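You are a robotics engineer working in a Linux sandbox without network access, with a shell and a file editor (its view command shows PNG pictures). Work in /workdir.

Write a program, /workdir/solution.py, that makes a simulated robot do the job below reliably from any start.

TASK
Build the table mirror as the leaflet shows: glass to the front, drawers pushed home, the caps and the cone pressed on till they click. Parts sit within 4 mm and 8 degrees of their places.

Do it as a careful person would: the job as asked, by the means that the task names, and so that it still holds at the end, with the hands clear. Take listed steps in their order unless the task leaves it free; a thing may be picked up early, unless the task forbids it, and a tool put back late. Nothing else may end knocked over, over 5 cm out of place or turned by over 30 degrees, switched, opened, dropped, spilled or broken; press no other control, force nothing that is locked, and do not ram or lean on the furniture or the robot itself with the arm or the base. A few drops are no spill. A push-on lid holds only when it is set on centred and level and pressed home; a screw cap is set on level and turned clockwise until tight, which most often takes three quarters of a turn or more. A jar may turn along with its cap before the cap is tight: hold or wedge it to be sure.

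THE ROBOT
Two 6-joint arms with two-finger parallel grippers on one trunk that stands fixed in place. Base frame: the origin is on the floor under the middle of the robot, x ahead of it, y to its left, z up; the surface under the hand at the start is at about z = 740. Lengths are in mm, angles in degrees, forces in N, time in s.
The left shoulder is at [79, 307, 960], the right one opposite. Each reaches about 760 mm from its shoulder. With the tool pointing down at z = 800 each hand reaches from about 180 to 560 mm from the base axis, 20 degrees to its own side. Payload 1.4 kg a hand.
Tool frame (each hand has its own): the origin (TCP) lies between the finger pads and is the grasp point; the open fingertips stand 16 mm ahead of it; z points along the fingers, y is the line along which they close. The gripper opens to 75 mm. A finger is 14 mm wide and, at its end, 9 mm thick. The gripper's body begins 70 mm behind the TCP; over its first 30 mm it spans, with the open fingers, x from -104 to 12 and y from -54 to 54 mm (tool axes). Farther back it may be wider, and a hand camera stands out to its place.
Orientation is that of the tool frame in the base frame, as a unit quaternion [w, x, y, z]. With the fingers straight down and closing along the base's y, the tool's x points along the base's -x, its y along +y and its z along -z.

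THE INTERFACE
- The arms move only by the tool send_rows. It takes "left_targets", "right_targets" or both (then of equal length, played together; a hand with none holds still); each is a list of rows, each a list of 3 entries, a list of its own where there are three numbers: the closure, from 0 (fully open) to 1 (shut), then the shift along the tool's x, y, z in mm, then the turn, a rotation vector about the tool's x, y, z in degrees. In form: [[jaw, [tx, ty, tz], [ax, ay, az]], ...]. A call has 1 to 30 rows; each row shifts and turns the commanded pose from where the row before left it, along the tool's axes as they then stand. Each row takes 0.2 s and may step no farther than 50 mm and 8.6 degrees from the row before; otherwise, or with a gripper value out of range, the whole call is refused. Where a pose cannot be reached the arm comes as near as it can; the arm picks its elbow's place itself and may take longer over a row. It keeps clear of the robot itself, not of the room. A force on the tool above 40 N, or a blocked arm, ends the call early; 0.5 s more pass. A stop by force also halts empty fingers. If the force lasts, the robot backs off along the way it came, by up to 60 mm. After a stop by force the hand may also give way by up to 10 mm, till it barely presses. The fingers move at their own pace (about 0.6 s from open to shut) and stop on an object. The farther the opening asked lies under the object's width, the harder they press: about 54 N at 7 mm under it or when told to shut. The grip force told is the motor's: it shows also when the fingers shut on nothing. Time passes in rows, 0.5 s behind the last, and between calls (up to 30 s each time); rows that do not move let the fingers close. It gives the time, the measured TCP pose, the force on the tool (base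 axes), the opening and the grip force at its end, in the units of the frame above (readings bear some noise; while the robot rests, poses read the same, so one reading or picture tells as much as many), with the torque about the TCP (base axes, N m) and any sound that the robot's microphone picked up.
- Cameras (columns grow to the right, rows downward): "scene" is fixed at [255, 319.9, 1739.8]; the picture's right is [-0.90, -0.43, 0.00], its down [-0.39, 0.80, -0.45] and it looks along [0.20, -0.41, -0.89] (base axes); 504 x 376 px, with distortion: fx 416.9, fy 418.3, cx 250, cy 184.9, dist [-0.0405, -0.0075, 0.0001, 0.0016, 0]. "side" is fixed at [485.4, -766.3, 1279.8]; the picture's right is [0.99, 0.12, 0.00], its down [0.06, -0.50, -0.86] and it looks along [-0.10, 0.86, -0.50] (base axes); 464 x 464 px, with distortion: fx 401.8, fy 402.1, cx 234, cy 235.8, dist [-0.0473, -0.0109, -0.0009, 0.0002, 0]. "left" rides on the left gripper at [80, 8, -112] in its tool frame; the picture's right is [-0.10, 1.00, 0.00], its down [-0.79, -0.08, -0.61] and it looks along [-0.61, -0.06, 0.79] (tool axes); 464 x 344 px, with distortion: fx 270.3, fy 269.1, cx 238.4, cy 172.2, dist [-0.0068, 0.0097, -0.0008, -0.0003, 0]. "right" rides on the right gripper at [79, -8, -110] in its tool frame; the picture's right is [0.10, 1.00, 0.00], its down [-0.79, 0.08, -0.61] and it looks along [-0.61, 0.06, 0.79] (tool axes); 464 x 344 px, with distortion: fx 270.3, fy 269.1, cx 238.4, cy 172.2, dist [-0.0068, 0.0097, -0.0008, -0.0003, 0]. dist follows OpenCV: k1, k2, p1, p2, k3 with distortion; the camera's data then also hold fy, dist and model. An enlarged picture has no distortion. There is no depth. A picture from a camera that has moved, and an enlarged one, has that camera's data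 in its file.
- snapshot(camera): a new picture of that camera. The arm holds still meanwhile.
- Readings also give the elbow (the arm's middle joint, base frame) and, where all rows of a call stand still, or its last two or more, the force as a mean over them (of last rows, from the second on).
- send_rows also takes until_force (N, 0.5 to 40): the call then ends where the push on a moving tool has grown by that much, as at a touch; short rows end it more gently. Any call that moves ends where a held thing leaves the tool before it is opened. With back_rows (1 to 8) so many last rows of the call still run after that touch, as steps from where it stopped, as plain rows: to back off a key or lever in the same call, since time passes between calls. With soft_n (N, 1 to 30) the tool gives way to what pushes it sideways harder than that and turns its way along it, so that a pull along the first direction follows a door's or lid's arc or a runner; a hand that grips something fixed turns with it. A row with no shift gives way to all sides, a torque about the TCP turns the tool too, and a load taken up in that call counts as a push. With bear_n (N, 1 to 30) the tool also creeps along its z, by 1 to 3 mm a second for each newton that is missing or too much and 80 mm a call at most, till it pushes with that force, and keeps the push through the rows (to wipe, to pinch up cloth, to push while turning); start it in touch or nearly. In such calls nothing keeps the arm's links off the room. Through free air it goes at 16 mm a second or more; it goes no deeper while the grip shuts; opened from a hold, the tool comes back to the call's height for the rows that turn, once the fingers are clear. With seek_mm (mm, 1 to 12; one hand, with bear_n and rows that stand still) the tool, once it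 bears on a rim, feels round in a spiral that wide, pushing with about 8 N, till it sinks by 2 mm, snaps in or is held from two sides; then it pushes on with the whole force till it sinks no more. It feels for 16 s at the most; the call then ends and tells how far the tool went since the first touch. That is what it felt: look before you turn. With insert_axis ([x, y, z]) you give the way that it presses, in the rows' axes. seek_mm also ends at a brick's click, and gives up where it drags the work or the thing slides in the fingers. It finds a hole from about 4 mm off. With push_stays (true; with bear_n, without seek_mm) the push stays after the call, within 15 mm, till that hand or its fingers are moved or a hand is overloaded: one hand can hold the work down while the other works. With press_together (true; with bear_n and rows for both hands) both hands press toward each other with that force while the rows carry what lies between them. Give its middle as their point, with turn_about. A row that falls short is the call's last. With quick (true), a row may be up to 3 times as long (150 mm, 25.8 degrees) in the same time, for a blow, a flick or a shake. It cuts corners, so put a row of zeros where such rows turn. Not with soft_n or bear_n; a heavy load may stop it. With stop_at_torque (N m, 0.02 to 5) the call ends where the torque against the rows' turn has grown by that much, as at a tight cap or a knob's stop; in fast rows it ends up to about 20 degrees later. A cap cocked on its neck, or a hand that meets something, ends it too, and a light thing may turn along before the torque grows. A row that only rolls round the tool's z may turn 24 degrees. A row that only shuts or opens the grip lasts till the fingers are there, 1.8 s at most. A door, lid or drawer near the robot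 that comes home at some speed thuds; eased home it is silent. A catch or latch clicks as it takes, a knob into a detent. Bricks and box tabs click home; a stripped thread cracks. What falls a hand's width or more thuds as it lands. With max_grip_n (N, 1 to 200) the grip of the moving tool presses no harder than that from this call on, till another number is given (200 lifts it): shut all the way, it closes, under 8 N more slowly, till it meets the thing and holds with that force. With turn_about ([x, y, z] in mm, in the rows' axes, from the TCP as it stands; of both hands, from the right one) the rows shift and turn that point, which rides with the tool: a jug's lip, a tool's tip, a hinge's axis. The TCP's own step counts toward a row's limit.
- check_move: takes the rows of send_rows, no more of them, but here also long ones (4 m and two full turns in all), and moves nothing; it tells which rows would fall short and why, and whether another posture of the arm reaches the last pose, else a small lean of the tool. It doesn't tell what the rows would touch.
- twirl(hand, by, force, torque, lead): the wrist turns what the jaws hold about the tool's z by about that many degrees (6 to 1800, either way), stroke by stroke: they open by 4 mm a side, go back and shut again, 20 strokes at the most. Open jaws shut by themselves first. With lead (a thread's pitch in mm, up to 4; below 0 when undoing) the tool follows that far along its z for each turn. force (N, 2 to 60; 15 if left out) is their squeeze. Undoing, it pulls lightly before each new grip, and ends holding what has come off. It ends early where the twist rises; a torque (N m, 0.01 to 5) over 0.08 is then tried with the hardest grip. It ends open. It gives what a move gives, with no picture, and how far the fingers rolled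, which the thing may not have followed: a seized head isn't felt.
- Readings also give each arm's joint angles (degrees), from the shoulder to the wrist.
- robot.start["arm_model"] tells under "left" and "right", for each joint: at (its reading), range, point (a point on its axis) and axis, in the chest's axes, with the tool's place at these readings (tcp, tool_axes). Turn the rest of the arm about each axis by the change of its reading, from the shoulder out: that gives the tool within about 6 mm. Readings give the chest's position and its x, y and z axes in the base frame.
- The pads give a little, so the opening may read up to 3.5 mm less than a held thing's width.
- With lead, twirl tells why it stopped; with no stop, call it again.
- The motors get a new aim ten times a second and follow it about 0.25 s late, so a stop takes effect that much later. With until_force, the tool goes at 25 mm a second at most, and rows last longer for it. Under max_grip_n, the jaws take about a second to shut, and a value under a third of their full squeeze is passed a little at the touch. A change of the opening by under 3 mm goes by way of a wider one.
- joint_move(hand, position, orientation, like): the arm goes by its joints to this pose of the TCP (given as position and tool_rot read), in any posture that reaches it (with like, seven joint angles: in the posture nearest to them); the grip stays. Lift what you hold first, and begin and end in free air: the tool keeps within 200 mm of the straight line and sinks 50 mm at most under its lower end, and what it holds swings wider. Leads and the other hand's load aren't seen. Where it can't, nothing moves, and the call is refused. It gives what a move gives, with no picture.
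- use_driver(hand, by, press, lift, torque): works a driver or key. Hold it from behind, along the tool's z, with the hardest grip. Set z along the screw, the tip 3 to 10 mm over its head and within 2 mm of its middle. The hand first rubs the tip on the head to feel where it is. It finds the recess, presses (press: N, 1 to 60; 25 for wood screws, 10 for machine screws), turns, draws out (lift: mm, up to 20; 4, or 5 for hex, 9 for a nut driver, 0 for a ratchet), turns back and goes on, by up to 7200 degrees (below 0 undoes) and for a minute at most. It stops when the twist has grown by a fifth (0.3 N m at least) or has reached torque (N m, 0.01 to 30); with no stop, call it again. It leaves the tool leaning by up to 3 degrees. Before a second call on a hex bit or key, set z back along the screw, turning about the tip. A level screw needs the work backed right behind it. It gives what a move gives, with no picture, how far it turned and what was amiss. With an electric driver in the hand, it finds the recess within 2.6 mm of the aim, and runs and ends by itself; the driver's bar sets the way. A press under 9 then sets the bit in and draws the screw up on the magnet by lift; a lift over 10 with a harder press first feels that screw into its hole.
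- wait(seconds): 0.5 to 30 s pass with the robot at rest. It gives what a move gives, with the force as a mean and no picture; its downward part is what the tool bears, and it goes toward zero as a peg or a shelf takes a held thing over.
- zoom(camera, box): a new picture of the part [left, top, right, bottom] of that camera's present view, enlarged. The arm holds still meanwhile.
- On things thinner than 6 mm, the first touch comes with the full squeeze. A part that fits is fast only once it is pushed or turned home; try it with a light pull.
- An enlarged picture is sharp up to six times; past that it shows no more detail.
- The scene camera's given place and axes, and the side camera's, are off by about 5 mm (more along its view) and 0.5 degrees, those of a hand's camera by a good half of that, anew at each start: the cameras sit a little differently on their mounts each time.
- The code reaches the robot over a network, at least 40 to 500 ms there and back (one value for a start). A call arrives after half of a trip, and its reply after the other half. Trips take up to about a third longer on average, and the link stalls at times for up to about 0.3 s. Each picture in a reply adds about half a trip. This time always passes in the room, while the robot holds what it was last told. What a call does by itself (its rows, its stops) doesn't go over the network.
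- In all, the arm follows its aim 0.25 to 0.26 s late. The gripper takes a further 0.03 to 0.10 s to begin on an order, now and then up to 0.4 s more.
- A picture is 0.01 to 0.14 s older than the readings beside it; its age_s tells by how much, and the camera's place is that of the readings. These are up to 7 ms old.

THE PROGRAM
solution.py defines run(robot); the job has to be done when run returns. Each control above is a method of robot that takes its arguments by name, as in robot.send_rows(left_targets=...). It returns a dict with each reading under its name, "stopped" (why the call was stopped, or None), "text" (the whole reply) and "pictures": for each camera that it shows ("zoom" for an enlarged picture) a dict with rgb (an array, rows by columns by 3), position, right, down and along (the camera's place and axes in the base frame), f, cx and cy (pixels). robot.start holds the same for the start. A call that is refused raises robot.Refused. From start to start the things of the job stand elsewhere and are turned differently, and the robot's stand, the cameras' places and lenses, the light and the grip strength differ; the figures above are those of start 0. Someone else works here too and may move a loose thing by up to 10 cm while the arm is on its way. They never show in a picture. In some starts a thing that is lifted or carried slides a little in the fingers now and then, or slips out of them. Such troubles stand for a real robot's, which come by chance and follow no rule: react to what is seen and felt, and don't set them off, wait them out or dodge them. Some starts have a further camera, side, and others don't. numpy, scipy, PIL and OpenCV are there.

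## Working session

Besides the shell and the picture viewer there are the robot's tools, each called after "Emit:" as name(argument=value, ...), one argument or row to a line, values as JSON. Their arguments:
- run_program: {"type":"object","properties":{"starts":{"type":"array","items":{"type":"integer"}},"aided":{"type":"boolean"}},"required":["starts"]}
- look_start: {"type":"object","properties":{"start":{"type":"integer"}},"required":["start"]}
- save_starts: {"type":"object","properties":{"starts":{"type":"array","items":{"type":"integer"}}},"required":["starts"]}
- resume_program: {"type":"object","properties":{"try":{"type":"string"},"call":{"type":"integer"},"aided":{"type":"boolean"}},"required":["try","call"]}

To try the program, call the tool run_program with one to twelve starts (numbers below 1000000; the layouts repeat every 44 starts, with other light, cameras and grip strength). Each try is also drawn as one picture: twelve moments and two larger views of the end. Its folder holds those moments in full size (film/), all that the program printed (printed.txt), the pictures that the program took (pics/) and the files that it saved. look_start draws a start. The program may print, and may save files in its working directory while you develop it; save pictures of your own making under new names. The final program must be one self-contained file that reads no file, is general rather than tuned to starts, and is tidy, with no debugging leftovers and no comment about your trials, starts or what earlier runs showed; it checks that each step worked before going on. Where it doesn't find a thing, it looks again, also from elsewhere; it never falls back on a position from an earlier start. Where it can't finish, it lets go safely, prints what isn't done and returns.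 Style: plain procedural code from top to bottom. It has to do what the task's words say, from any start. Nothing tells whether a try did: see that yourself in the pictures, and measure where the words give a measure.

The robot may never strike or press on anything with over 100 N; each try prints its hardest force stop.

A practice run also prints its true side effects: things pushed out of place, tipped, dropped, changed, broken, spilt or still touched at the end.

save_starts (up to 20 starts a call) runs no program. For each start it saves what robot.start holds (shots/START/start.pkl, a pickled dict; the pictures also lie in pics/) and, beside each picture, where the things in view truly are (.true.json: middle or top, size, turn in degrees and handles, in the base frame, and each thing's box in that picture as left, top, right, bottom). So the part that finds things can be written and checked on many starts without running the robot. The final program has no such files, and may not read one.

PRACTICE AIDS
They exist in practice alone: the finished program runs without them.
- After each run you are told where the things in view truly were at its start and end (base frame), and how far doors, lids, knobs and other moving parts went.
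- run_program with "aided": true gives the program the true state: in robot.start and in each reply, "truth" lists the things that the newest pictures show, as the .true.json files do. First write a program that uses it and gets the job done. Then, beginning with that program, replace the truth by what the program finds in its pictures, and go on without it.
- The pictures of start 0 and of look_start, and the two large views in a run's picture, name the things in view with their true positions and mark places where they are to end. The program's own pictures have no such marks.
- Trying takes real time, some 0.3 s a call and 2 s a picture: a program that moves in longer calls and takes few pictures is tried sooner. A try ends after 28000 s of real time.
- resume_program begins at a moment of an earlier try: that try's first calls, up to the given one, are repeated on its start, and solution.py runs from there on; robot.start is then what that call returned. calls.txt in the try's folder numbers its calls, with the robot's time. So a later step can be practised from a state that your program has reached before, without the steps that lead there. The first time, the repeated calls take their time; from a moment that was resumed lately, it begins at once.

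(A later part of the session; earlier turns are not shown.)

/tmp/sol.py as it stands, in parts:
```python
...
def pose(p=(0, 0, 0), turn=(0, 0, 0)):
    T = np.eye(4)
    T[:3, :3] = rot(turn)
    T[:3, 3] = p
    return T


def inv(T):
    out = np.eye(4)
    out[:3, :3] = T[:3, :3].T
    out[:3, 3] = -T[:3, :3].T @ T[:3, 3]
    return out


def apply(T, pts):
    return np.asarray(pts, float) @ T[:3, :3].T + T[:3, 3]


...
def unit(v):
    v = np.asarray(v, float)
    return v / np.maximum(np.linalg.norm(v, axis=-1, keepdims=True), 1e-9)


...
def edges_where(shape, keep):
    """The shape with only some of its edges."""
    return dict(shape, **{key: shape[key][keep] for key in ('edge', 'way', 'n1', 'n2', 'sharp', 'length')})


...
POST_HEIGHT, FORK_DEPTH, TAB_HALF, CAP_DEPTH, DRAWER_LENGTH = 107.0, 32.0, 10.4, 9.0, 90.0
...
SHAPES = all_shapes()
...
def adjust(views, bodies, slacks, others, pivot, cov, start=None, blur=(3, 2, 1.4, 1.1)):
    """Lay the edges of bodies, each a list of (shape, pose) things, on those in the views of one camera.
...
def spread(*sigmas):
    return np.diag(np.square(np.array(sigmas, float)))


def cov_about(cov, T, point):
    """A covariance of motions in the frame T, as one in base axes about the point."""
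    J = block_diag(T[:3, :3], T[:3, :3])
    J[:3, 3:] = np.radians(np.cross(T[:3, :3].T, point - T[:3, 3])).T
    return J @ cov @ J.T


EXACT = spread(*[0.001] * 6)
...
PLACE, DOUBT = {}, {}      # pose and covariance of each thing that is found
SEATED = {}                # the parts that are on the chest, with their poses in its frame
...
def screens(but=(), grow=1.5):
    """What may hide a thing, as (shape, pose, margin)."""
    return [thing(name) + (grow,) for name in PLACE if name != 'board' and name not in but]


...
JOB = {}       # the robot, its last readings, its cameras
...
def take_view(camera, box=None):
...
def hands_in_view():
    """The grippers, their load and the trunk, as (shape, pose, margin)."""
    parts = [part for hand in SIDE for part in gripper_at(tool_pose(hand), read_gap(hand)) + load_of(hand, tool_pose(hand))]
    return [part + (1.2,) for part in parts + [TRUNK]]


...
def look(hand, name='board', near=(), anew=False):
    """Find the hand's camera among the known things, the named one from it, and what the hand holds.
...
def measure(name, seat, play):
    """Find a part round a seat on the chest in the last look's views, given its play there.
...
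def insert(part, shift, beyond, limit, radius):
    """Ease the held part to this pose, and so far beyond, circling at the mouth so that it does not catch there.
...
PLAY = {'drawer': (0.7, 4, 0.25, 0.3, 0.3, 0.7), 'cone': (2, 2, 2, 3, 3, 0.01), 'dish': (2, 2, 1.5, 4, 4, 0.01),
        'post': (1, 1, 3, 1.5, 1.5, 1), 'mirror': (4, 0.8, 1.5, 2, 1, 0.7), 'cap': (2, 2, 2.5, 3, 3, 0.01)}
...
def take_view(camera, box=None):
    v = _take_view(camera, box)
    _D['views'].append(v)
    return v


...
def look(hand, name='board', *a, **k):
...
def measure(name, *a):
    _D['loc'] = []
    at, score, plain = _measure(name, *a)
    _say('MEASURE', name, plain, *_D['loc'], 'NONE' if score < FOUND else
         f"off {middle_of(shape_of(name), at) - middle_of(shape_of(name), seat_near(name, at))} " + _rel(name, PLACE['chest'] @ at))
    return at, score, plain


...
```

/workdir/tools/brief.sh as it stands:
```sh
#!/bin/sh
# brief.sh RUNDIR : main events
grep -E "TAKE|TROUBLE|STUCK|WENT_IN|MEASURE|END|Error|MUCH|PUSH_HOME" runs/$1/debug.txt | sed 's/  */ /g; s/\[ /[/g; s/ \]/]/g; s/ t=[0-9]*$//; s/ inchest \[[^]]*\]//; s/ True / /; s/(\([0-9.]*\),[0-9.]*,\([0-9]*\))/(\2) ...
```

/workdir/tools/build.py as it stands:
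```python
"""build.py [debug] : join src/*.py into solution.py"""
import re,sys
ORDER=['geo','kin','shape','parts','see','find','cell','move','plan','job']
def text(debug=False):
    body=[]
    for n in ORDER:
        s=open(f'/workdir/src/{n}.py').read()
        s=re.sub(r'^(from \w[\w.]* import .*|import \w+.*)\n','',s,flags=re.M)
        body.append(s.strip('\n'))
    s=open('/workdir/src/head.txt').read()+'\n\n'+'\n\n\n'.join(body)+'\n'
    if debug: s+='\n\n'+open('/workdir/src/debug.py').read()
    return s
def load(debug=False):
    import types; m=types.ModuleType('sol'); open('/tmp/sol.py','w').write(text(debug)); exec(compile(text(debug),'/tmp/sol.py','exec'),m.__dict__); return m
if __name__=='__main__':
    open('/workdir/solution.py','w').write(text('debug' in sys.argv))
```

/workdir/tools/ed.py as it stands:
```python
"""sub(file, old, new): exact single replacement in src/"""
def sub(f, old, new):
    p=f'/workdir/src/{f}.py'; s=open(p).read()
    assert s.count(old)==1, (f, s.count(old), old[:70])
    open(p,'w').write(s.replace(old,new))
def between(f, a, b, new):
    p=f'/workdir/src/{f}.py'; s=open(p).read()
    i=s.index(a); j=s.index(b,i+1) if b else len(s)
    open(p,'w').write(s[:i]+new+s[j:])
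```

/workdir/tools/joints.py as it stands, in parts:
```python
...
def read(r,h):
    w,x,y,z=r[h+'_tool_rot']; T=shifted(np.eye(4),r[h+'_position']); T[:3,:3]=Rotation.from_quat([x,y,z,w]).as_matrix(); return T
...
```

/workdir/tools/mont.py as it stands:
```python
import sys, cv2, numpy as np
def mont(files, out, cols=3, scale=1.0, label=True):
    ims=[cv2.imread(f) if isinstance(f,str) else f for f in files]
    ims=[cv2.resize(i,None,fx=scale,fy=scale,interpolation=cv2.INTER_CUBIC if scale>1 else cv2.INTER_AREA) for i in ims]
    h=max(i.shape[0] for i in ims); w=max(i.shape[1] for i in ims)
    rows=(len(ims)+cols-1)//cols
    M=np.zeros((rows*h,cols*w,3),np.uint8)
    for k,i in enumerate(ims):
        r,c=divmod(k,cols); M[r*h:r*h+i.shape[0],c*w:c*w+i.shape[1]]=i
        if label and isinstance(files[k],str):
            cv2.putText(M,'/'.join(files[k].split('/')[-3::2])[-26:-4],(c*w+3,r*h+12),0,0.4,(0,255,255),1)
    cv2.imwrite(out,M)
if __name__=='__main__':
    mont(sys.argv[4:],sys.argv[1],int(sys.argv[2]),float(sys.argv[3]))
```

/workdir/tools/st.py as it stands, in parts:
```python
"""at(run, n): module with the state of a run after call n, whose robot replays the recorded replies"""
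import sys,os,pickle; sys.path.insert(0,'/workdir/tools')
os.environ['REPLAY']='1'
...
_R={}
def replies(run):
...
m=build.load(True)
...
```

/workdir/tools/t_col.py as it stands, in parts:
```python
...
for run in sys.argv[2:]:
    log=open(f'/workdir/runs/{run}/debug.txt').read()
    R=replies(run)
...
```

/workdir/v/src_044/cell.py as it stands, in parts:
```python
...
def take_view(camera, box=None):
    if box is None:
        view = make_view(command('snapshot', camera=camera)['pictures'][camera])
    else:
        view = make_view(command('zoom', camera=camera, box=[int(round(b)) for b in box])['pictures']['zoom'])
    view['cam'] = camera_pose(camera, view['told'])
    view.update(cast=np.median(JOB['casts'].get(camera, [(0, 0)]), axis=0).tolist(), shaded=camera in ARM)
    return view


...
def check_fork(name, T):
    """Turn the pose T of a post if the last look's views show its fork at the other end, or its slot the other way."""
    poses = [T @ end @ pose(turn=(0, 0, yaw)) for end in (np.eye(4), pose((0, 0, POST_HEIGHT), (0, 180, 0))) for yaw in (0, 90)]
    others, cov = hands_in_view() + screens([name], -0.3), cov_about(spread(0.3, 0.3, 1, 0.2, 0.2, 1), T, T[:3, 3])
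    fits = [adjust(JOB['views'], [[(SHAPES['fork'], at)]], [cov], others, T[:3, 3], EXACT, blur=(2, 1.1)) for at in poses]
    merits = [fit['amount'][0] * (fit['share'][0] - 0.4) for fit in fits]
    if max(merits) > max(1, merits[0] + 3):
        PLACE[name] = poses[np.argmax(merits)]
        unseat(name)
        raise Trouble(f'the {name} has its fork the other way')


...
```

View /workdir/v/a.png

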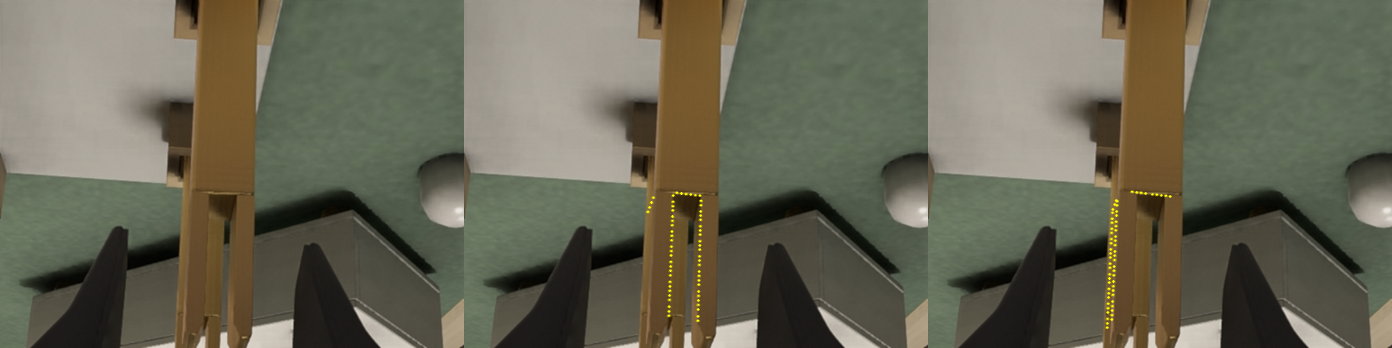

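```bash
cd /workdir; cat src/see.py
```

```text
from shape import *
from scipy.linalg import block_diag


# ---------------------------------------------------------------- pictures and outline matching

def make_view(pic):
    """A picture without distortion, as a view."""
    rgb = np.ascontiguousarray(pic['rgb'])
    K = np.array([[pic['f'], 0, pic['cx']], [0, pic.get('fy', pic['f']), pic['cy']], [0, 0, 1.0]])
    if pic.get('dist') is not None:
        maps = cv2.initUndistortRectifyMap(K, np.array(pic['dist'], float), None, K, rgb.shape[1::-1], cv2.CV_32F)
        rgb = cv2.remap(rgb, *maps, cv2.INTER_LINEAR, borderMode=cv2.BORDER_REPLICATE)
    u, _, vt = np.linalg.svd(np.c_[pic['right'], pic['down'], pic['along']])
    told = shifted(np.eye(4), pic['position'])
    told[:3, :3] = u @ vt
    return view_of(rgb, K, told)


def view_of(rgb, K, told):
    """A picture with its camera and its gradients."""
    tone = cv2.GaussianBlur(np.log(rgb.astype(np.float32) + 25), (0, 0), 0.8)
    tone = 2.0 * tone - tone.mean(axis=2, keepdims=True)
    gx, gy = (cv2.Sobel(tone, cv2.CV_32F, *d, scale=1 / 8) for d in ((1, 0), (0, 1)))
    floor = max(0.006, 2.5 * float(np.median(np.sqrt((gx * gx + gy * gy).mean(axis=2)))))
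    return {'rgb': rgb, 'K': K, 'told': told, 'cam': told, 'gx': gx, 'gy': gy, 'floor': floor, 'cast': (0, 0),
            'size': np.array(rgb.shape[1::-1])}


def project(view, pts):
    c = apply(inv(view['cam']), pts)
    depth = np.maximum(c[..., 2], 1.0)
    return c[..., :2] / depth[..., None] * np.diag(view['K'])[:2] + view['K'][:2, 2], depth


def at_height(view, uv, z):
    """Where the rays through the pixels meet a level plane."""
    rays = np.c_[(uv - view['K'][:2, 2]) / np.diag(view['K'])[:2], np.ones(len(uv))] @ view['cam'][:3, :3].T
    eye = view['cam'][:3, 3]
    return eye + rays * ((z - eye[2]) / np.minimum(rays[:, 2], -0.05))[:, None]


def in_picture(view, uv, border=3):
    return ((uv >= border) & (uv <= view['size'] - 1 - border)).all(axis=-1)


def unhidden(view, pts, own, others):
    eye = view['cam'][:3, 3]
    keep = np.arange(len(pts))
    for (shape, T), grow in [(o, -0.25) for o in own] + [(o[:2], o[2]) for o in others]:
        keep = keep[~hidden_by(shape, T, eye, pts[keep], grow)]
    return keep


def outline(view, things, others=(), spacing=4.0, border=3):
    """Points on the edges of (shape, pose) things that the view shows: place, direction, weight, thing."""
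    parts = []
    for k, (shape, T) in enumerate(things):
        sight = unit(apply(inv(T), view['cam'][:3, 3]) - shape['edge'])
        a, b = np.sum(sight * shape['n1'], axis=1), np.sum(sight * shape['n2'], axis=1)
        rim = a * b < 0
        i = np.flatnonzero(rim | (shape['sharp'] & (np.minimum(a, b) > 0.1)))
        pts, way = apply(T, shape['edge'][i]), shape['way'][i] @ T[:3, :3].T
        uv, depth = project(view, pts)
        span = np.linalg.norm(project(view, pts + way)[0] - uv, axis=1) * shape['length'][i]
        span[~in_picture(view, uv, border) | (depth < 20)] = 0
        chosen = np.diff(np.cumsum(np.minimum(span / spacing, 1)) // 1, prepend=0) > 0
        weight = np.where(rim[i], 1.0, 0.5) * np.clip(span / spacing, 1, 3)
        parts.append(np.c_[pts, way, weight, np.full(len(i), k)][chosen])
    rows = np.vstack(parts)
    rows = rows[unhidden(view, rows[:, :3], things, others)]
    return rows[:, :3], rows[:, 3:6], rows[:, 6], rows[:, 7].astype(int)


def edge_normals(view, pts, way):
    uv = project(view, pts)[0]
    t = unit(project(view, pts + 0.1 * way)[0] - uv)
    return uv, np.c_[-t[:, 1], t[:, 0]]


def edge_strength(view, gx, gy, nx, ny):
    """How clearly there is an edge across the normal, and the raw gradient."""
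    across = np.sqrt(np.mean((gx * nx + gy * ny) ** 2, axis=-1))
    along = np.sqrt(np.mean((gy * nx - gx * ny) ** 2, axis=-1))
    g = np.maximum(across - 1.5 * along, 0)
    return g / (g + 2 * view['floor']), across


def edges_near(view, uv, normal, reach):
    """Offsets (px) and strengths of the edges met along each normal."""
    steps = np.arange(-reach - 1, reach + 2, dtype=np.float32)
    side = np.c_[normal[:, 1], -normal[:, 0]]
    gx = gy = 0
    for s in (-1.5, 0, 1.5):
        at = ((uv + s * side)[:, None] + steps[None, :, None] * normal[:, None]).astype(np.float32)
        gx = gx + cv2.remap(view['gx'], at, None, cv2.INTER_LINEAR) / 3
        gy = gy + cv2.remap(view['gy'], at, None, cv2.INTER_LINEAR) / 3
    strength, g = edge_strength(view, gx, gy, normal[:, 0, None, None], normal[:, 1, None, None])
    a, b, c = g[:, :-2], g[:, 1:-1], g[:, 2:]
    peak = (b > a) & (b >= c) & (strength[:, 1:-1] > 0.2)
    offset = steps[1:-1] + np.where(peak, 0.5 * (a - c) / np.minimum(a - 2 * b + c, -1e-9), 0)
    return offset, np.where(peak, strength[:, 1:-1], 0)


def best_edges(offset, strength, expected, sigma):
    like = strength ** 2 * np.exp(-0.5 * ((offset - expected[:, None]) / sigma[:, None]) ** 2)
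    i, j = np.arange(len(like)), like.argmax(axis=1)
    return offset[i, j], strength[i, j], like[i, j]


def pixel_slopes(view, pts, normal, pivot):
    """Pixels along the normals for each mm of shift and each degree of turn about the pivot."""
    R = view['cam'][:3, :3]
    c = (pts - view['cam'][:3, 3]) @ R
    n = normal * np.diag(view['K'])[:2]
    d = (np.c_[n, -np.sum(n * c[:, :2], axis=1) / c[:, 2]] / c[:, 2:]) @ R.T
    return np.c_[d, np.radians(np.cross(pts - pivot, d))]


def motion(x, pivot):
    return pose(pivot + x[:3], x[3:]) @ pose(-pivot)


def as_vector(M, pivot):
    return np.r_[apply(M, pivot) - pivot, rotvec(M)]


def adjust(views, bodies, slacks, others, pivot, cov, start=None, blur=(3, 2, 1.4, 1.1)):
    """Lay the edges of bodies, each a list of (shape, pose) things, on those in the views of one camera.

    The bodies share one motion about the pivot (covariance cov: the camera's error), and each has one of
    its own about its middle (covariances slacks); start holds first guesses of these motions.
    Gives the motions and their covariances, and each thing's amount of edges in view and matched share.
    """
    prior = block_diag(*[np.linalg.inv(c) for c in [cov] + list(slacks)])
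    pivots = np.array([pivot] + [middle_of(*body[0]) for body in bodies])
    body_of = np.repeat(np.arange(len(bodies)), [len(body) for body in bodies]) + 1
    moves = list(start or [np.eye(4)] * len(pivots))
    info, share, amount = prior, np.zeros(len(body_of)), np.zeros(len(body_of))
    for sigma in blur:
        now = [thing for body, M in zip(bodies, moves[1:]) for thing in moved(moves[0] @ M, body)]
        centres = np.array([apply(M, p) for M, p in zip(moves, pivots)])
        rows = []
        for view in views:
            pts, way, weight, owner = outline(view, now, others)
            if len(pts):
                uv, normal = edge_normals(view, pts, way)
                J = np.zeros((len(pts), len(pivots), 6))
                J[:, 0] = pixel_slopes(view, pts, normal, centres[0])
                J[np.arange(len(pts)), body_of[owner]] = pixel_slopes(
                    view, pts, normal, apply(moves[0], centres[body_of[owner]]))
                noise = np.hypot(0.9, 0.25 * view['K'][0, 0] / project(view, pts)[1])
                rows.append((J.reshape(len(pts), -1), weight, owner, noise)
                            + edges_near(view, uv, normal, int(3 * sigma * noise.max()) + 3))
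        if not rows:
            break
        widest = max(row[4].shape[1] for row in rows)
        rows = [row[:4] + tuple(np.pad(a, ((0, 0), (0, widest - a.shape[1]))) for a in row[4:]) for row in rows]
        J, weight, owner, noise, offset, strength = (np.concatenate(x) for x in zip(*rows))
        x0 = np.concatenate([as_vector(M, p) for M, p in zip(moves, pivots)])
        x = np.zeros(len(x0))
        for _ in range(4):
            found, clear, like = best_edges(offset, strength, J @ x, sigma * noise)
            w = 0.25 * weight * like / noise ** 2
            info = prior + J.T @ (w[:, None] * J)
            x = np.linalg.solve(info, J.T @ (w * found) - prior @ x0)
        moves = [motion(d, p) @ M for d, p, M in zip(x.reshape(-1, 6), centres, moves)]
        fits = np.minimum(clear / 0.5, 1) * np.exp(-0.5 * ((found - J @ x) / (1.3 * noise)) ** 2)
        amount = np.bincount(owner, weight, len(body_of))
        share = np.bincount(owner, weight * fits, len(body_of)) / np.maximum(amount, 1e-6)
    full = np.linalg.inv(info)
    return {'moves': moves, 'covs': [full[i:i + 6, i:i + 6] for i in range(0, len(full), 6)],
            'share': share, 'amount': amount}


def spread(*sigmas):
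    return np.diag(np.square(np.array(sigmas, float)))


def cov_about(cov, T, point):
    """A covariance of motions in the frame T, as one in base axes about the point."""
    J = block_diag(T[:3, :3], T[:3, :3])
    J[:3, 3:] = np.radians(np.cross(T[:3, :3].T, point - T[:3, 3])).T
    return J @ cov @ J.T


EXACT = spread(*[0.001] * 6)


# ---------------------------------------------------------------- coarse search by edges and colours

# log(red / green), log(blue / green) and their spreads
COLOURS = {'white': (0.03, -0.05, 0.05, 0.06), 'felt': (-0.11, -0.16, 0.06, 0.07), 'gold': (0.21, -0.52, 0.12, 0.2),
           'yellow': (0.16, -0.72, 0.11, 0.2), 'blue': (-0.52, 0.28, 0.22, 0.14), 'green': (-0.5, -0.18, 0.16, 0.11),
           'pink': (0.52, 0.14, 0.2, 0.13), 'purple': (0.19, 0.46, 0.12, 0.22), 'rose': (0.3, 0.05, 0.12, 0.08),
           'wood': (0.18, -0.28, 0.08, 0.1), 'black': (0.0, 0.0, 0.12, 0.16)}
DIRECTIONS = 8
LAYER = {name: DIRECTIONS + i for i, name in enumerate(COLOURS)}


def chroma(rgb):
    """log(red / green), log(blue / green) and the light; in the dark the cameras overstate the first two."""
    tone = np.log(cv2.GaussianBlur(rgb.astype(np.float32), (0, 0), 0.7) + 4)
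    light = tone.max(axis=2)
    boost = 1 + 0.45 * np.clip(4.3 - light, 0, 1.3)
    return (tone[..., 0] - tone[..., 1]) / boost, (tone[..., 2] - tone[..., 1]) / boost, light


def colour_map(view, name):
    if 'chroma' not in view:
        view['chroma'] = chroma(view['rgb'])
    a, b, light = view['chroma']
    a0, b0, sa, sb = COLOURS[name]

    def likeness(strength):
        da, db = (a - view['cast'][0]) / strength - a0, (b - view['cast'][1]) / strength - b0
        return np.exp(-((da / sa) ** 2 + (db / sb) ** 2) ** 2 / 6)

    like = likeness(1)
    if name == 'blue':     # it pales where it shines
        like = np.maximum(like, likeness(0.32) * (light > 4.6))
    if name == 'black':
        return np.maximum(like * np.clip((4.6 - light) / 0.4, 0, 1), light < 3.3).astype(np.float32)
    dark = (4.1 if name == 'white' else 3.5) - 0.6 * view.get('shaded', False)
    glare = 0.0 if name == 'felt' else 0.5 * (view['rgb'].min(axis=2) > 232)
    return np.maximum(like * np.clip((light - dark) / 0.4, 0, 1), glare).astype(np.float32)


def score_layers(view, soft, masked):
    """Edge strength by direction and likeness to each colour, softened; a rim and the mask say nothing."""
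    if 'layers' not in view:
        xx, xy, yy = ((a * b).mean(axis=2) for a, b in ((view['gx'],) * 2, (view['gx'], view['gy']), (view['gy'],) * 2))
        edges = []
        for a in np.arange(DIRECTIONS) * np.pi / DIRECTIONS:
            c, s = float(np.cos(a)), float(np.sin(a))
            across = np.maximum(xx * c * c + 2 * xy * c * s + yy * s * s, 0)
            g = np.maximum(np.sqrt(across) - 1.5 * np.sqrt(np.maximum(xx + yy - across, 0)), 0)
            edges.append(g * g / (g * g + 4 * view['floor'] ** 2))
        view['layers'] = {0: edges + [colour_map(view, name) for name in COLOURS]}
    if (soft, masked) not in view['layers']:
        disc = cv2.getStructuringElement(cv2.MORPH_ELLIPSE, (2 * int(soft * 0.7) + 1,) * 2)
        layers = [cv2.GaussianBlur(cv2.dilate(m, disc) if i < DIRECTIONS else m, (0, 0), 0.6 * soft)
                  for i, m in enumerate(view['layers'][0])]
        layers = np.pad(np.array(layers, np.float32), ((0, 0), (1, 1), (1, 1)), constant_values=0.3)
        if masked and 'mask' in view:
            layers[:, 1:-1, 1:-1][:, view['mask']] = 0.3
        view['layers'][soft, masked] = layers
    return view['layers'][soft, masked]


def skin_points(view, things, others, count, border=2):
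    """Up to count points on each thing's visible skin, with their colours' layers and their things."""
    rows = []
    for k, (shape, T) in enumerate(things):
        sight = unit(apply(inv(T), view['cam'][:3, 3]) - shape['skin'])
        pts = apply(T, shape['skin'])
        uv, depth = project(view, pts)
        facing = np.sum(sight * shape['skin_normal'], axis=1) > 0.2
        i = np.flatnonzero(facing & in_picture(view, uv, border) & (depth > 20))
        i = i[np.isin(shape['skin_colour'][i], list(LAYER))]
        for colour in np.unique(shape['skin_colour'][i]):
            j = i[shape['skin_colour'][i] == colour]
            j = j[::int(np.sqrt(len(i) * len(j)) / count) + 1]
            rows.append(np.c_[pts[j], np.full(len(j), LAYER[colour]), np.full(len(j), k)])
    rows = np.vstack(rows + [np.zeros((0, 5))])
    rows = rows[unhidden(view, rows[:, :3], things, others)]
    return rows[:, :3], rows[:, 3].astype(int), rows[:, 4].astype(int)


def search(view, things, others, pivot, cov, tries=3000, masked=True, keep=3):
    """The best few (score, motion) for the things, drawn at random with covariance cov.

    They are then improved step by step; with keep 0 the best draw is given as it is.
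    """
    rng = np.random.default_rng(1)
    root = np.linalg.cholesky(cov)
    pts, way, weight, _ = outline(view, things, others, 6.0, -30)
    skin, colour, _ = skin_points(view, things, others, 60, -30)
    if len(pts) < 6:
        return []
    thin, lean = slice(None, None, len(pts) // 260 + 1), slice(None, None, len(skin) // 140 + 1)
    pts, way, weight, skin, colour = pts[thin], way[thin], weight[thin], skin[lean], colour[lean]
    normal = edge_normals(view, pts, way)[1]
    layer = np.r_[np.round(np.arctan2(normal[:, 1], normal[:, 0]) / np.pi * DIRECTIONS).astype(int) % DIRECTIONS, colour]
    slopes = pixel_slopes(view, pts, normal, pivot) @ root
    sight = slopes.T @ slopes / len(pts)
    weight = np.r_[0.6 * weight / weight.sum(), np.full(len(skin), 0.4 / max(len(skin), 1))].astype(np.float32)
    pts = (np.vstack([pts, skin]) - pivot).astype(np.float32)
    back, (width, height), K = inv(view['cam']), view['size'], view['K'].astype(np.float32)

    def scores(z, soft):
        layers = score_layers(view, soft, masked)
        x = z @ root.T
        R = (back[:3, :3] @ Rotation.from_rotvec(np.radians(x[:, 3:])).as_matrix()).astype(np.float32)
        c = R @ pts.T + apply(back, pivot + x[:, :3]).astype(np.float32)[:, :, None]
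        depth = np.maximum(c[:, 2], 1)
        u = np.clip(c[:, 0] / depth * K[0, 0] + K[0, 2] + 1.5, 0, width + 1).astype(np.int32)
        v = np.clip(c[:, 1] / depth * K[1, 1] + K[1, 2] + 1.5, 0, height + 1).astype(np.int32)
        return layers[layer, v, u] @ weight - 0.003 * np.sum(z * z, axis=1)

    scatter = np.sqrt(np.trace(sight))
    soft = 6.0 if scatter > 16 else 3.0 if scatter > 5 else 1.5
    z = np.vstack([np.zeros((1, 6)), 1.2 * rng.standard_normal((tries, 6))])
    first = scores(z, soft)
    if not keep:
        return [(first.max(), motion(root @ z[first.argmax()], pivot))]
    z = z[np.argsort(-first)[:max(3, tries // 150)]]
    while soft >= 1.5:
        step = np.linalg.cholesky(np.linalg.inv(4 * np.eye(6) + sight / (0.6 * soft) ** 2))
        for shrink in (1.0, 1.0, 0.6, 0.35):
            trial = z[:, None] + shrink * rng.standard_normal((len(z), 30, 6)) @ step.T
            trial[:, 0] = z
            s = scores(trial.reshape(-1, 6), soft).reshape(len(z), -1)
            z, best = trial[np.arange(len(z)), s.argmax(axis=1)], s.max(axis=1)
        order = np.argsort(-best)[:max(3, len(z) * 2 // 3)]
        z, best, soft = z[order], best[order], soft / 2
    chosen = []
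    for i in range(len(z)):
        if all((z[i] - z[j]) @ sight @ (z[i] - z[j]) > 4 for j in chosen):
            chosen.append(i)
    return [(best[i], motion(root @ z[i], pivot)) for i in chosen[:keep]]


def colour_share(view, things, others):
    """How much of the things' visible skin has the colours that it should have."""
    pts, layer, _ = skin_points(view, things, others, 150)
    if len(pts) < 5:
        return 0.0
    u, v = np.round(project(view, pts)[0]).astype(int).T
    like = score_layers(view, 1.5, False)[layer, v + 1, u + 1]
    return float(np.average(like, weights=np.bincount(layer)[layer] ** -0.7))


def locate(views, body, others, cov, tries=1500, masked=True):
    """Search for a body round its supposed pose, first in the last view: its motion and how well it fits."""
    pivot = middle_of(*body[0])
    best = {'move': np.eye(4), 'cov': cov, 'share': 0.0, 'amount': 0.0, 'colour': 0.0, 'score': 0.0}
    for _, M in search(views[-1], body, others, pivot, cov, tries, masked):
        fit = adjust(views, [body], [cov], others, pivot, EXACT, [np.eye(4), M], (2, 1.4, 1.1))
        colour = colour_share(views[-1], moved(fit['moves'][1], body), others)
        share = fit['share'] @ fit['amount'] / max(fit['amount'].sum(), 1)
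        score = share * (0.3 + 0.7 * colour)
        if score > best['score']:
            best = {'move': fit['moves'][1], 'cov': fit['covs'][1], 'share': share, 'amount': fit['amount'].sum(),
                    'colour': colour, 'score': score}
    return best
```

```bash
cd /workdir; cat src/shape.py src/geo.py
```

```text
from geo import *
from scipy.spatial import ConvexHull


# ---------------------------------------------------------------- shapes made of convex solids

def box(xs, ys, zs):
    return np.stack(np.meshgrid(xs, ys, zs, indexing='ij'), axis=-1).reshape(-1, 3).astype(float)


def circle(r, z, at=(0, 0), n=24):
    a = np.arange(n) * 2 * np.pi / n
    r = r * 2 / (1 + np.cos(np.pi / n))
    return np.c_[at[0] + r * np.cos(a), at[1] + r * np.sin(a), np.full(n, float(z))]


def turned(profile, at=(0, 0), n=24):
    return np.vstack([circle(r, z, at, n) for r, z in profile])


def along_y(pts, height=0.0):
    """Lay a shape that was turned about z along y."""
    return np.c_[pts[:, 0], pts[:, 2], pts[:, 1] + height]


def quad(xs, ys, zs):
    return box(xs, ys, zs)[[0, 1, 3, 2]]


def hull_of(pts):
    """Faces (as planes), edges (ends and both face normals) and triangles of a convex solid."""
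    hull = ConvexHull(pts)
    edges = []
    for i, tri in enumerate(hull.simplices):
        for k, j in enumerate(hull.neighbors[i]):
            if j > i and hull.equations[i, :3] @ hull.equations[j, :3] < 0.99999:
                a, b = np.delete(tri, k)
                edges.append((pts[a], pts[b], hull.equations[i, :3], hull.equations[j, :3]))
    return np.unique(hull.equations.round(6), axis=0), edges, hull


def depth_in(shape, pts):
    """Distance of points from each solid of a shape, below 0 inside (a lower bound outside)."""
    planes = shape['planes']
    return np.maximum.reduceat(pts @ planes[:, :3].T + planes[:, 3], shape['first'], axis=1)


def make_shape(solids, lines=(), step=1.5, skin_step=5.0):
    """A shape from (points, colour) solids and lines or loops, given as (points, normal), on their faces."""
    hulls = [hull_of(np.asarray(p, float)) for p, _ in solids]
    shape = {'planes': np.vstack([h[0] for h in hulls]),
             'first': np.cumsum([0] + [len(h[0]) for h in hulls[:-1]]),
             'solids': [p for p, _ in solids], 'corners': np.vstack([p for p, _ in solids]), 'feet': 0.0}
    colours = shape['colours'] = np.array([c for _, c in solids])
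    edges = [e + (k,) for k, h in enumerate(hulls) for e in h[1]]
    for pts, normal in lines:
        normals = np.broadcast_to(normal, pts.shape)
        edges += [(a, b, n, n, -1) for a, b, n in zip(pts, np.roll(pts, -1, axis=0), normals)][len(pts) == 2:]
    rows = []
    for a, b, n1, n2, owner in edges:
        length = np.linalg.norm(b - a)
        n = max(1, round(length / step))
        rows += [np.r_[a + (b - a) * (i + 0.5) / n, (b - a) / length, n1, n2, owner, length / n] for i in range(n)]
    rows = np.array(rows)
    probes = np.vstack([shape['corners'], rows[rows[:, 12] >= 0, :3]])
    shape['probes'] = probes[np.unique(np.round(probes / 5), axis=0, return_index=True)[1]]
    p, n1, n2, owner = rows[:, :3], rows[:, 6:9], rows[:, 9:12], rows[:, 12].astype(int)
    sharp = (np.sum(n1 * n2, axis=1) < 0.8) | (owner < 0)
    alike = colours[owner][:, None] == colours[None, :]
    covered = [((depth_in(shape, p + 0.2 * d) < 0) & alike).any(axis=1) for d in (n1 - n2, n2 - n1, n1 + n2)]
    seam = sharp & (owner >= 0) & (covered[0] | covered[1]) & ~covered[2]
    shape.update(edge=p[~seam], way=rows[~seam, 3:6], n1=n1[~seam], n2=n2[~seam], sharp=sharp[~seam],
                 length=rows[~seam, 13])
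    rng = np.random.default_rng(0)
    skin = []
    for (pts, colour), (_, _, hull) in zip(solids, hulls):
        tri = np.asarray(pts, float)[hull.simplices]
        area = np.linalg.norm(np.cross(tri[:, 1] - tri[:, 0], tri[:, 2] - tri[:, 0]), axis=1) / 2
        n = int(area.sum() / skin_step ** 2) + 1
        pick = np.searchsorted(np.cumsum(area), (np.arange(n) + 0.5) / n * area.sum())
        mix = rng.dirichlet((1, 1, 1), n)
        skin.append((np.einsum('nk,nkd->nd', mix, tri[pick]), hull.equations[pick, :3], np.full(n, colour)))
    p, normal, colour = (np.concatenate(x) for x in zip(*skin))
    outside = depth_in(shape, p + 0.2 * normal).min(axis=1) > 0
    shape.update(skin=p[outside], skin_normal=normal[outside], skin_colour=colour[outside])
    shape['middle'] = (shape['corners'].min(axis=0) + shape['corners'].max(axis=0)) / 2
    shape['half'] = np.ptp(shape['corners'], axis=0) / 2
    shape['radius'] = np.linalg.norm(shape['corners'] - shape['middle'], axis=1).max()
    return shape


def edges_where(shape, keep):
    """The shape with only some of its edges."""
    return dict(shape, **{key: shape[key][keep] for key in ('edge', 'way', 'n1', 'n2', 'sharp', 'length')})


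def edges_beyond(shape, axis, limit):
    return edges_where(shape, shape['edge'][:, axis] > limit)


def middle_of(shape, T):
    return apply(T, shape['middle'])


def moved(M, things):
    return [(shape, M @ T) for shape, T in things]


def hidden_by(shape, T, eye, pts, grow):
    """Which points the shape at pose T, grown by some mm, hides from the eye."""
    back = inv(T)
    eye = apply(back, eye)
    rays = apply(back, pts) - eye
    to_middle = shape['middle'] - eye
    reach = np.clip(rays @ to_middle / np.sum(rays * rays, axis=1), 0, 1)
    near = np.linalg.norm(rays * reach[:, None] - to_middle, axis=1) < shape['radius'] + abs(grow)
    out = np.zeros(len(pts), bool)
    if near.any():
        planes = shape['planes']
        slope = rays[near] @ planes[:, :3].T
        slope[np.abs(slope) < 1e-9] = 1e-9
        t = (grow - planes[:, :3] @ eye - planes[:, 3]) / slope
        enter = np.maximum.reduceat(np.where(slope < 0, t, 0), shape['first'], axis=1)
        leave = np.minimum.reduceat(np.where(slope > 0, t, 1), shape['first'], axis=1)
        out[near] = (np.maximum(enter, 0) < np.minimum(leave, 1)).any(axis=1)
    return out


def distance_to(shape, T, pts, far=40.0):
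    """Least distance of the points from the shape at pose T, up to far."""
    local = apply(inv(T), pts)
    local = local[(np.abs(local - shape['middle']) < shape['half'] + far).all(axis=1)]
    return min(far, depth_in(shape, local).min()) if len(local) else far


def distance_between(a, b, far=40.0):
    """Distance between two (shape, pose) things, up to far; below 0 where they overlap."""
    if np.linalg.norm(middle_of(*a) - middle_of(*b)) > a[0]['radius'] + b[0]['radius'] + far:
        return far
    return min(distance_to(*one, apply(other[1], other[0]['probes']), far) for one, other in ((a, b), (b, a)))
from itertools import product
import numpy as np
import cv2
from scipy.spatial.transform import Rotation


# ---------------------------------------------------------------- rigid motions (mm, degrees)

def rot(vec):
    return cv2.Rodrigues(np.radians(np.asarray(vec, float)))[0]


def rotvec(R):
    return np.degrees(Rotation.from_matrix(R[:3, :3]).as_rotvec())


def pose(p=(0, 0, 0), turn=(0, 0, 0)):
    T = np.eye(4)
    T[:3, :3] = rot(turn)
    T[:3, 3] = p
    return T


def inv(T):
    out = np.eye(4)
    out[:3, :3] = T[:3, :3].T
    out[:3, 3] = -T[:3, :3].T @ T[:3, 3]
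    return out


def apply(T, pts):
    return np.asarray(pts, float) @ T[:3, :3].T + T[:3, 3]


def shifted(T, d):
    out = T.copy()
    out[:3, 3] += d
    return out


def unit(v):
    v = np.asarray(v, float)
    return v / np.maximum(np.linalg.norm(v, axis=-1, keepdims=True), 1e-9)


def yaw_of(T):
    return np.degrees(np.arctan2(T[1, 0] - T[0, 1], T[0, 0] + T[1, 1]))


def tilt_of(T):
    return np.degrees(np.arccos(np.clip(T[2, 2], -1, 1)))


def wrap(a, period=360.0):
    return (a + period / 2) % period - period / 2


def gap_between(A, B):
    """Distance and angle between two poses."""
    return np.linalg.norm(A[:3, 3] - B[:3, 3]), np.linalg.norm(rotvec(inv(A) @ B))


def alike(poses, T, turn, shift):
    """Which poses differ from T by less than about this turn (in radians) and shift."""
    return np.abs((poses - T)[..., :3, :] / (turn, turn, turn, shift)).max(axis=(-1, -2)) < 1


def blend(A, B, s):
    T = A @ pose(turn=s * rotvec(inv(A) @ B))
    T[:3, 3] = (1 - s) * A[:3, 3] + s * B[:3, 3]
    return T


def tool_down(p, heading=0.0, pitch=0.0, roll=0.0):
    """Tool pose whose camera faces along heading; pitch leans the fingers that way, roll sideways."""
    return pose(p, (0, 0, heading)) @ pose(turn=(roll, 0, 0)) @ pose(turn=(0, 180 - pitch, 0))
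```

```bash
cd /workdir; python3 - <<'E'
import sys; sys.path.insert(0,'tools')
from ed import *
sub('cell',"""    fits = [adjust(JOB['views'], [[(SHAPES['fork'], at)]], [cov], others, T[:3, 3], EXACT, blur=(2, 1.1)) for at in poses]
    merits = [fit['amount'][0] * (fit['share'][0] - 0.4) for fit in fits]
""","""    fork, merits = SHAPES['fork'], []
    for at in poses:
        facing = fork['n1'] @ unit(apply(inv(at), JOB['views'][0]['cam'][:3, 3]) - (0, 0, POST_HEIGHT - FORK_DEPTH)) > 0.3
        fit = adjust(JOB['views'], [[(edges_where(fork, facing), at)]], [cov], others, T[:3, 3], EXACT, blur=(2, 1.1))
        merits.append(fit['amount'][0] * (fit['share'][0] - 0.4))
""")
E
cat > tools/t_fork.py <<'E'
import sys,re; sys.path.insert(0,'/workdir/tools')
from st import *
def cf(name,T):
    poses=[T@end@m.pose(turn=(0,0,yaw)) for end in (np.eye(4),m.pose((0,0,m.POST_HEIGHT),(0,180,0))) for yaw in (0,90)]
    others,cov=m.hands_in_view()+m.screens([name],-0.3),m.cov_about(m.spread(0.3,0.3,1,0.2,0.2,1),T,T[:3,3])
    fork=m.SHAPES['fork']; out=[]
    for lim in (-1,0.3):
        ms=[]
        for a in poses:
            facing=fork['n1']@m.unit(m.apply(m.inv(a),m.JOB['views'][0]['cam'][:3,3])-(0,0,75))>lim
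            f=m.adjust(m.JOB['views'],[[(m.edges_where(fork,facing),a)]],[cov],others,T[:3,3],m.EXACT,blur=(2,1.1))
            ms.append(f['amount'][0]*(f['share'][0]-0.4))
        out.append(np.round(ms,1))
    print('   ',name,*out,'FLIP' if max(ms)>max(1,ms[0]+3) else '')
m.check_fork=cf
m._say=lambda *a:None
import st
for run in sys.argv[1:]:
    print(run)
    R=replies(run)
    L=open(f'/workdir/runs/{run}/debug.txt').read().split('\n')
    for i,l in enumerate(L):
        g=re.match(r'\[(\d+)\] TAKE (post \d) (\w+)',l)
        k=re.match(r'\[(\d+)\] MEASURE (post \d)',l)
        if g:
            n=int(g[1])
            while R[n+1][0]!='snapshot': n+=1
            at(run,n); hand=g[3]
            box=R[n+2][1].get('box')
            m.zoom_on=lambda hand,pts:m.take_view(hand,box)
            try: m.look(hand,g[2],np.zeros((1,3)),True)
            except Exception as e: print('   ',repr(e)[:80])
        if k and R[int(k[1])][0]=='zoom':
            n=int(k[1])-2; at(run,n); hand=R[n+1][1]['camera']; box=R[n+2][1]['box']
            m.zoom_on=lambda hand,pts:m.take_view(hand,box)
            if k[2] in m.DONE: continue
            m.look(hand,'chest',np.zeros((1,3)),True)
            a,s,_=m.measure(k[2],m.SEATED[k[2]],m.spread(*m.PLAY['post']))
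            print('  M',end=''); cf(k[2],m.PLACE['chest']@a)
    st._R.clear()
E
OMP_NUM_THREADS=1 timeout 550 python3 tools/t_fork.py 044_start191 044_start190 044_start192 044_start193 2>&1 | tail -40
```

```text
044_start191
    post 1 [14.2 18.6 -7.2 -2.3] [14.   2.6 -5.6 -3. ] 
    post 2 [  2.8 -15.7  -3.   -5.8] [  2.8 -15.7  -3.   -5.8] 
  M    post 2 [  2.9 -10.7  -2.2  -4.8] [  2.9 -10.7  -2.2  -4.8] 
    post 1 [-16.9  -3.2  -5.5  -2.6] [-16.9  -3.2  -5.5  -2.6] 
  M    post 1 [-10.2   1.6  -4.   -2. ] [-10.2   1.6  -4.   -2. ] FLIP
    post 1 [22.1  4.4 -5.2 -3. ] [22.1  4.4 -5.2 -3. ] 
  M    post 1 [15.   2.5 -3.7 -2.3] [15.   2.5 -3.7 -2.3] 
044_start190
    post 1 [  3.3 -14.2  -3.   -7. ] [  3.3 -14.2  -3.   -7. ] 
  M    post 1 [  1.2 -11.6  -2.1  -3.9] [  1.2 -11.6  -2.1  -3.9] 
    post 2 [21.   3.2 -6.8 -3. ] [21.   3.2 -6.8 -3. ] 
  M    post 2 [13.7  1.6 -4.  -2. ] [13.7  1.6 -4.  -2. ] 
044_start192
    post 1 [21.4  4.5 -6.4 -3. ] [21.4  4.5 -6.4 -3. ] 
  M    post 1 [16.4  1.4 -3.3 -2. ] [16.4  1.4 -3.3 -2. ] 
    post 2 [22.5  3.3 -6.7 -2.7] [22.5  3.3 -6.7 -2.7] 
  M    post 2 [11.6  2.1 -3.3 -2.1] [11.6  2.1 -3.3 -2.1] 
044_start193
    post 1 [11.8  2.9 -6.2 -3. ] [11.8  2.9 -6.2 -3. ] 
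  M    post 1 [15.2  1.7 -4.4 -2.2] [15.2  1.7 -4.4 -2.2] 
    post 2 [19.   2.6 -7.2 -3. ] [19.   2.6 -7.2 -3. ] 
  M    post 2 [ 9.5  2.3 -3.4 -1.5] [ 9.5  2.3 -3.4 -1.5] 
```

```bash
cd /workdir; OMP_NUM_THREADS=1 timeout 550 python3 tools/t_fork.py 044_start194 044_start195 044_start196 044_start197 043_start184 043_start185 037_start95 2>&1 | tail -60; sh tools/brief.sh 044_start197 | cut -c1-200 | grep -B8 -A10 "not well seated"
```

```text
044_start194
    post 1 [17.5  2.5 -7.  -3. ] [17.5  2.5 -7.  -3. ] 
  M    post 1 [11.2  1.7 -3.5 -1.5] [11.2  1.7 -3.5 -1.5] 
    post 2 [18.2  2.8 -6.6 -2.8] [18.2  2.8 -6.6 -2.8] 
  M    post 2 [11.6 -0.3 -3.8 -2.1] [11.6 -0.3 -3.8 -2.1] 
044_start195
    post 2 [16.   3.9 -6.2 -3. ] [16.   3.9 -6.2 -3. ] 
  M    post 2 [12.   1.7 -4.6 -2.2] [12.   1.7 -4.6 -2.2] 
    post 1 [16.9  3.1 -7.  -3. ] [16.9  3.1 -7.  -3. ] 
  M    post 1 [12.9  2.  -3.9 -2.2] [12.9  2.  -3.9 -2.2] 
044_start196
    post 1 [16.2  3.3 -5.8 -3. ] [16.2  3.3 -5.8 -3. ] 
  M    post 1 [19.5  2.5 -4.3 -2.1] [19.5  2.5 -4.3 -2.1] 
    post 2 [22.3  2.9 -7.  -2.8] [22.3  2.9 -7.  -2.8] 
  M    post 2 [ 9.4  1.4 -3.5 -1.8] [ 9.4  1.4 -3.5 -1.8] 
044_start197
    post 1 [20.4  4.4 -6.6 -2.8] [20.4  4.4 -6.6 -2.8] 
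  M    post 1 [13.2  2.3 -3.9 -2. ] [13.2  2.3 -3.9 -2. ] 
    post 2 [16.8  3.3 -7.2 -2.8] [16.8  3.3 -7.2 -2.8] 
  M    post 2 [13.7  2.4 -3.8 -2.2] [13.7  2.4 -3.8 -2.2] 
043_start184
    post 1 [23.2  2.4 -3.8 -1.8] [23.2  2.4 -3.8 -1.8] 
  M    post 1 [12.2  3.  -4.1 -2. ] [12.2  3.  -4.1 -2. ] 
    post 2 [21.3  3.5 -6.8 -2.8] [21.3  3.5 -6.8 -2.8] 
  M    post 2 [16.7  1.8 -3.9 -2. ] [16.7  1.8 -3.9 -2. ] 
043_start185
    post 2 [21.8  3.7 -5.2 -3. ] [21.8  3.7 -5.2 -3. ] 
  M    post 2 [12.8  2.9 -4.  -2.2] [12.8  2.9 -4.  -2.2] 
    post 1 [13.9  2.3 -6.4 -2.8] [13.9  2.3 -6.4 -2.8] 
  M    post 1 [ 9.5  1.3 -3.3 -2. ] [ 9.5  1.3 -3.3 -2. ] 
037_start95
    post 2 [19.1  4.  -6.2 -2.8] [19.1  4.  -6.2 -2.8] 
    post 2 [  2.9 -15.4  -3.   -5.6] [  2.9 -15.4  -3.   -5.6] 
  M    post 2 [  1.4 -10.4  -2.2  -4.9] [  1.4 -10.4  -2.2  -4.9] 
    post 1 [  3.5 -13.5  -3.   -6.6] [  3.5 -13.5  -3.   -6.6] 
    AssertionError((354, 'wait', 'snapshot'))
    post 1 [ -7.8  -3.  -16.3  -3.8] [ -7.8  -3.  -16.3  -3.8] 
    post 1 [ -2.8 -15.1   3.9  -7.7] [ -2.8 -15.1   3.9  -7.7] FLIP
  M    post 1 [ -1.8 -12.    2.8  -3.2] [ -1.8 -12.    2.8  -3.2] FLIP
[447] WENT_IN post 2 []
[452] MEASURE post 2 0.77(296) off [-0. -0.2 -1.3] r[-0.3 0.2 179.6]
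[452] TAKE mirror right pitch 30 w 9.8 cost 0.0
[457] mirror moved MUCH [0.7 2.7 0.3 0.1 0.1 -0.3] r[-0.1 0.9 48.1]
[484] WENT_IN mirror []
[495] MEASURE mirror 0.62(486) off [-3.7 0.6 -0.2] r[-1.6 0.1 0.3]
[498] MEASURE mirror 0.65(467) off [-3.5 0.4 0.5] r[-0.6 0.1 0.3]
[502] MEASURE mirror 0.62(377) off [-3.6 -0.3 -0.6] r[0.2 -0.1 0.2]
[502] TROUBLE not well seated: mirror
[512] TAKE mirror right pitch 30 w 9.8 cost 0.5
[527] MEASURE mirror 0.66(477) off [0.8 -0.8 0.5] r[-0.5 0. 0.2]
[527] TAKE cap 2 left pitch -12 w 26.6 cost 1.0
[558] WENT_IN cap 2 ['snap']
[563] MEASURE cap 2 0.71(149) off [0. -0.2 2.9] r[-0.5 1. -15.]
[563] TAKE cap 1 left pitch -12 w 26.6 cost 1.1
[592] WENT_IN cap 1 ['snap']
[597] MEASURE cap 1 0.72(145) off [0. -0.2 1.8] r[0.1 1.4 -0.]
[601] MEASURE mirror 0.70(337) off [2.3 -0.2 0.9] r[-0.2 -0.1 0.2]
[601] MEASURE post 1 0.69(22) off [-0.1 -0. 0.] r[0. -0. 180.]
```

```bash
cd /workdir; python3 tools/build.py debug; cp -r src v/src_045
```

```text
(no output)
```

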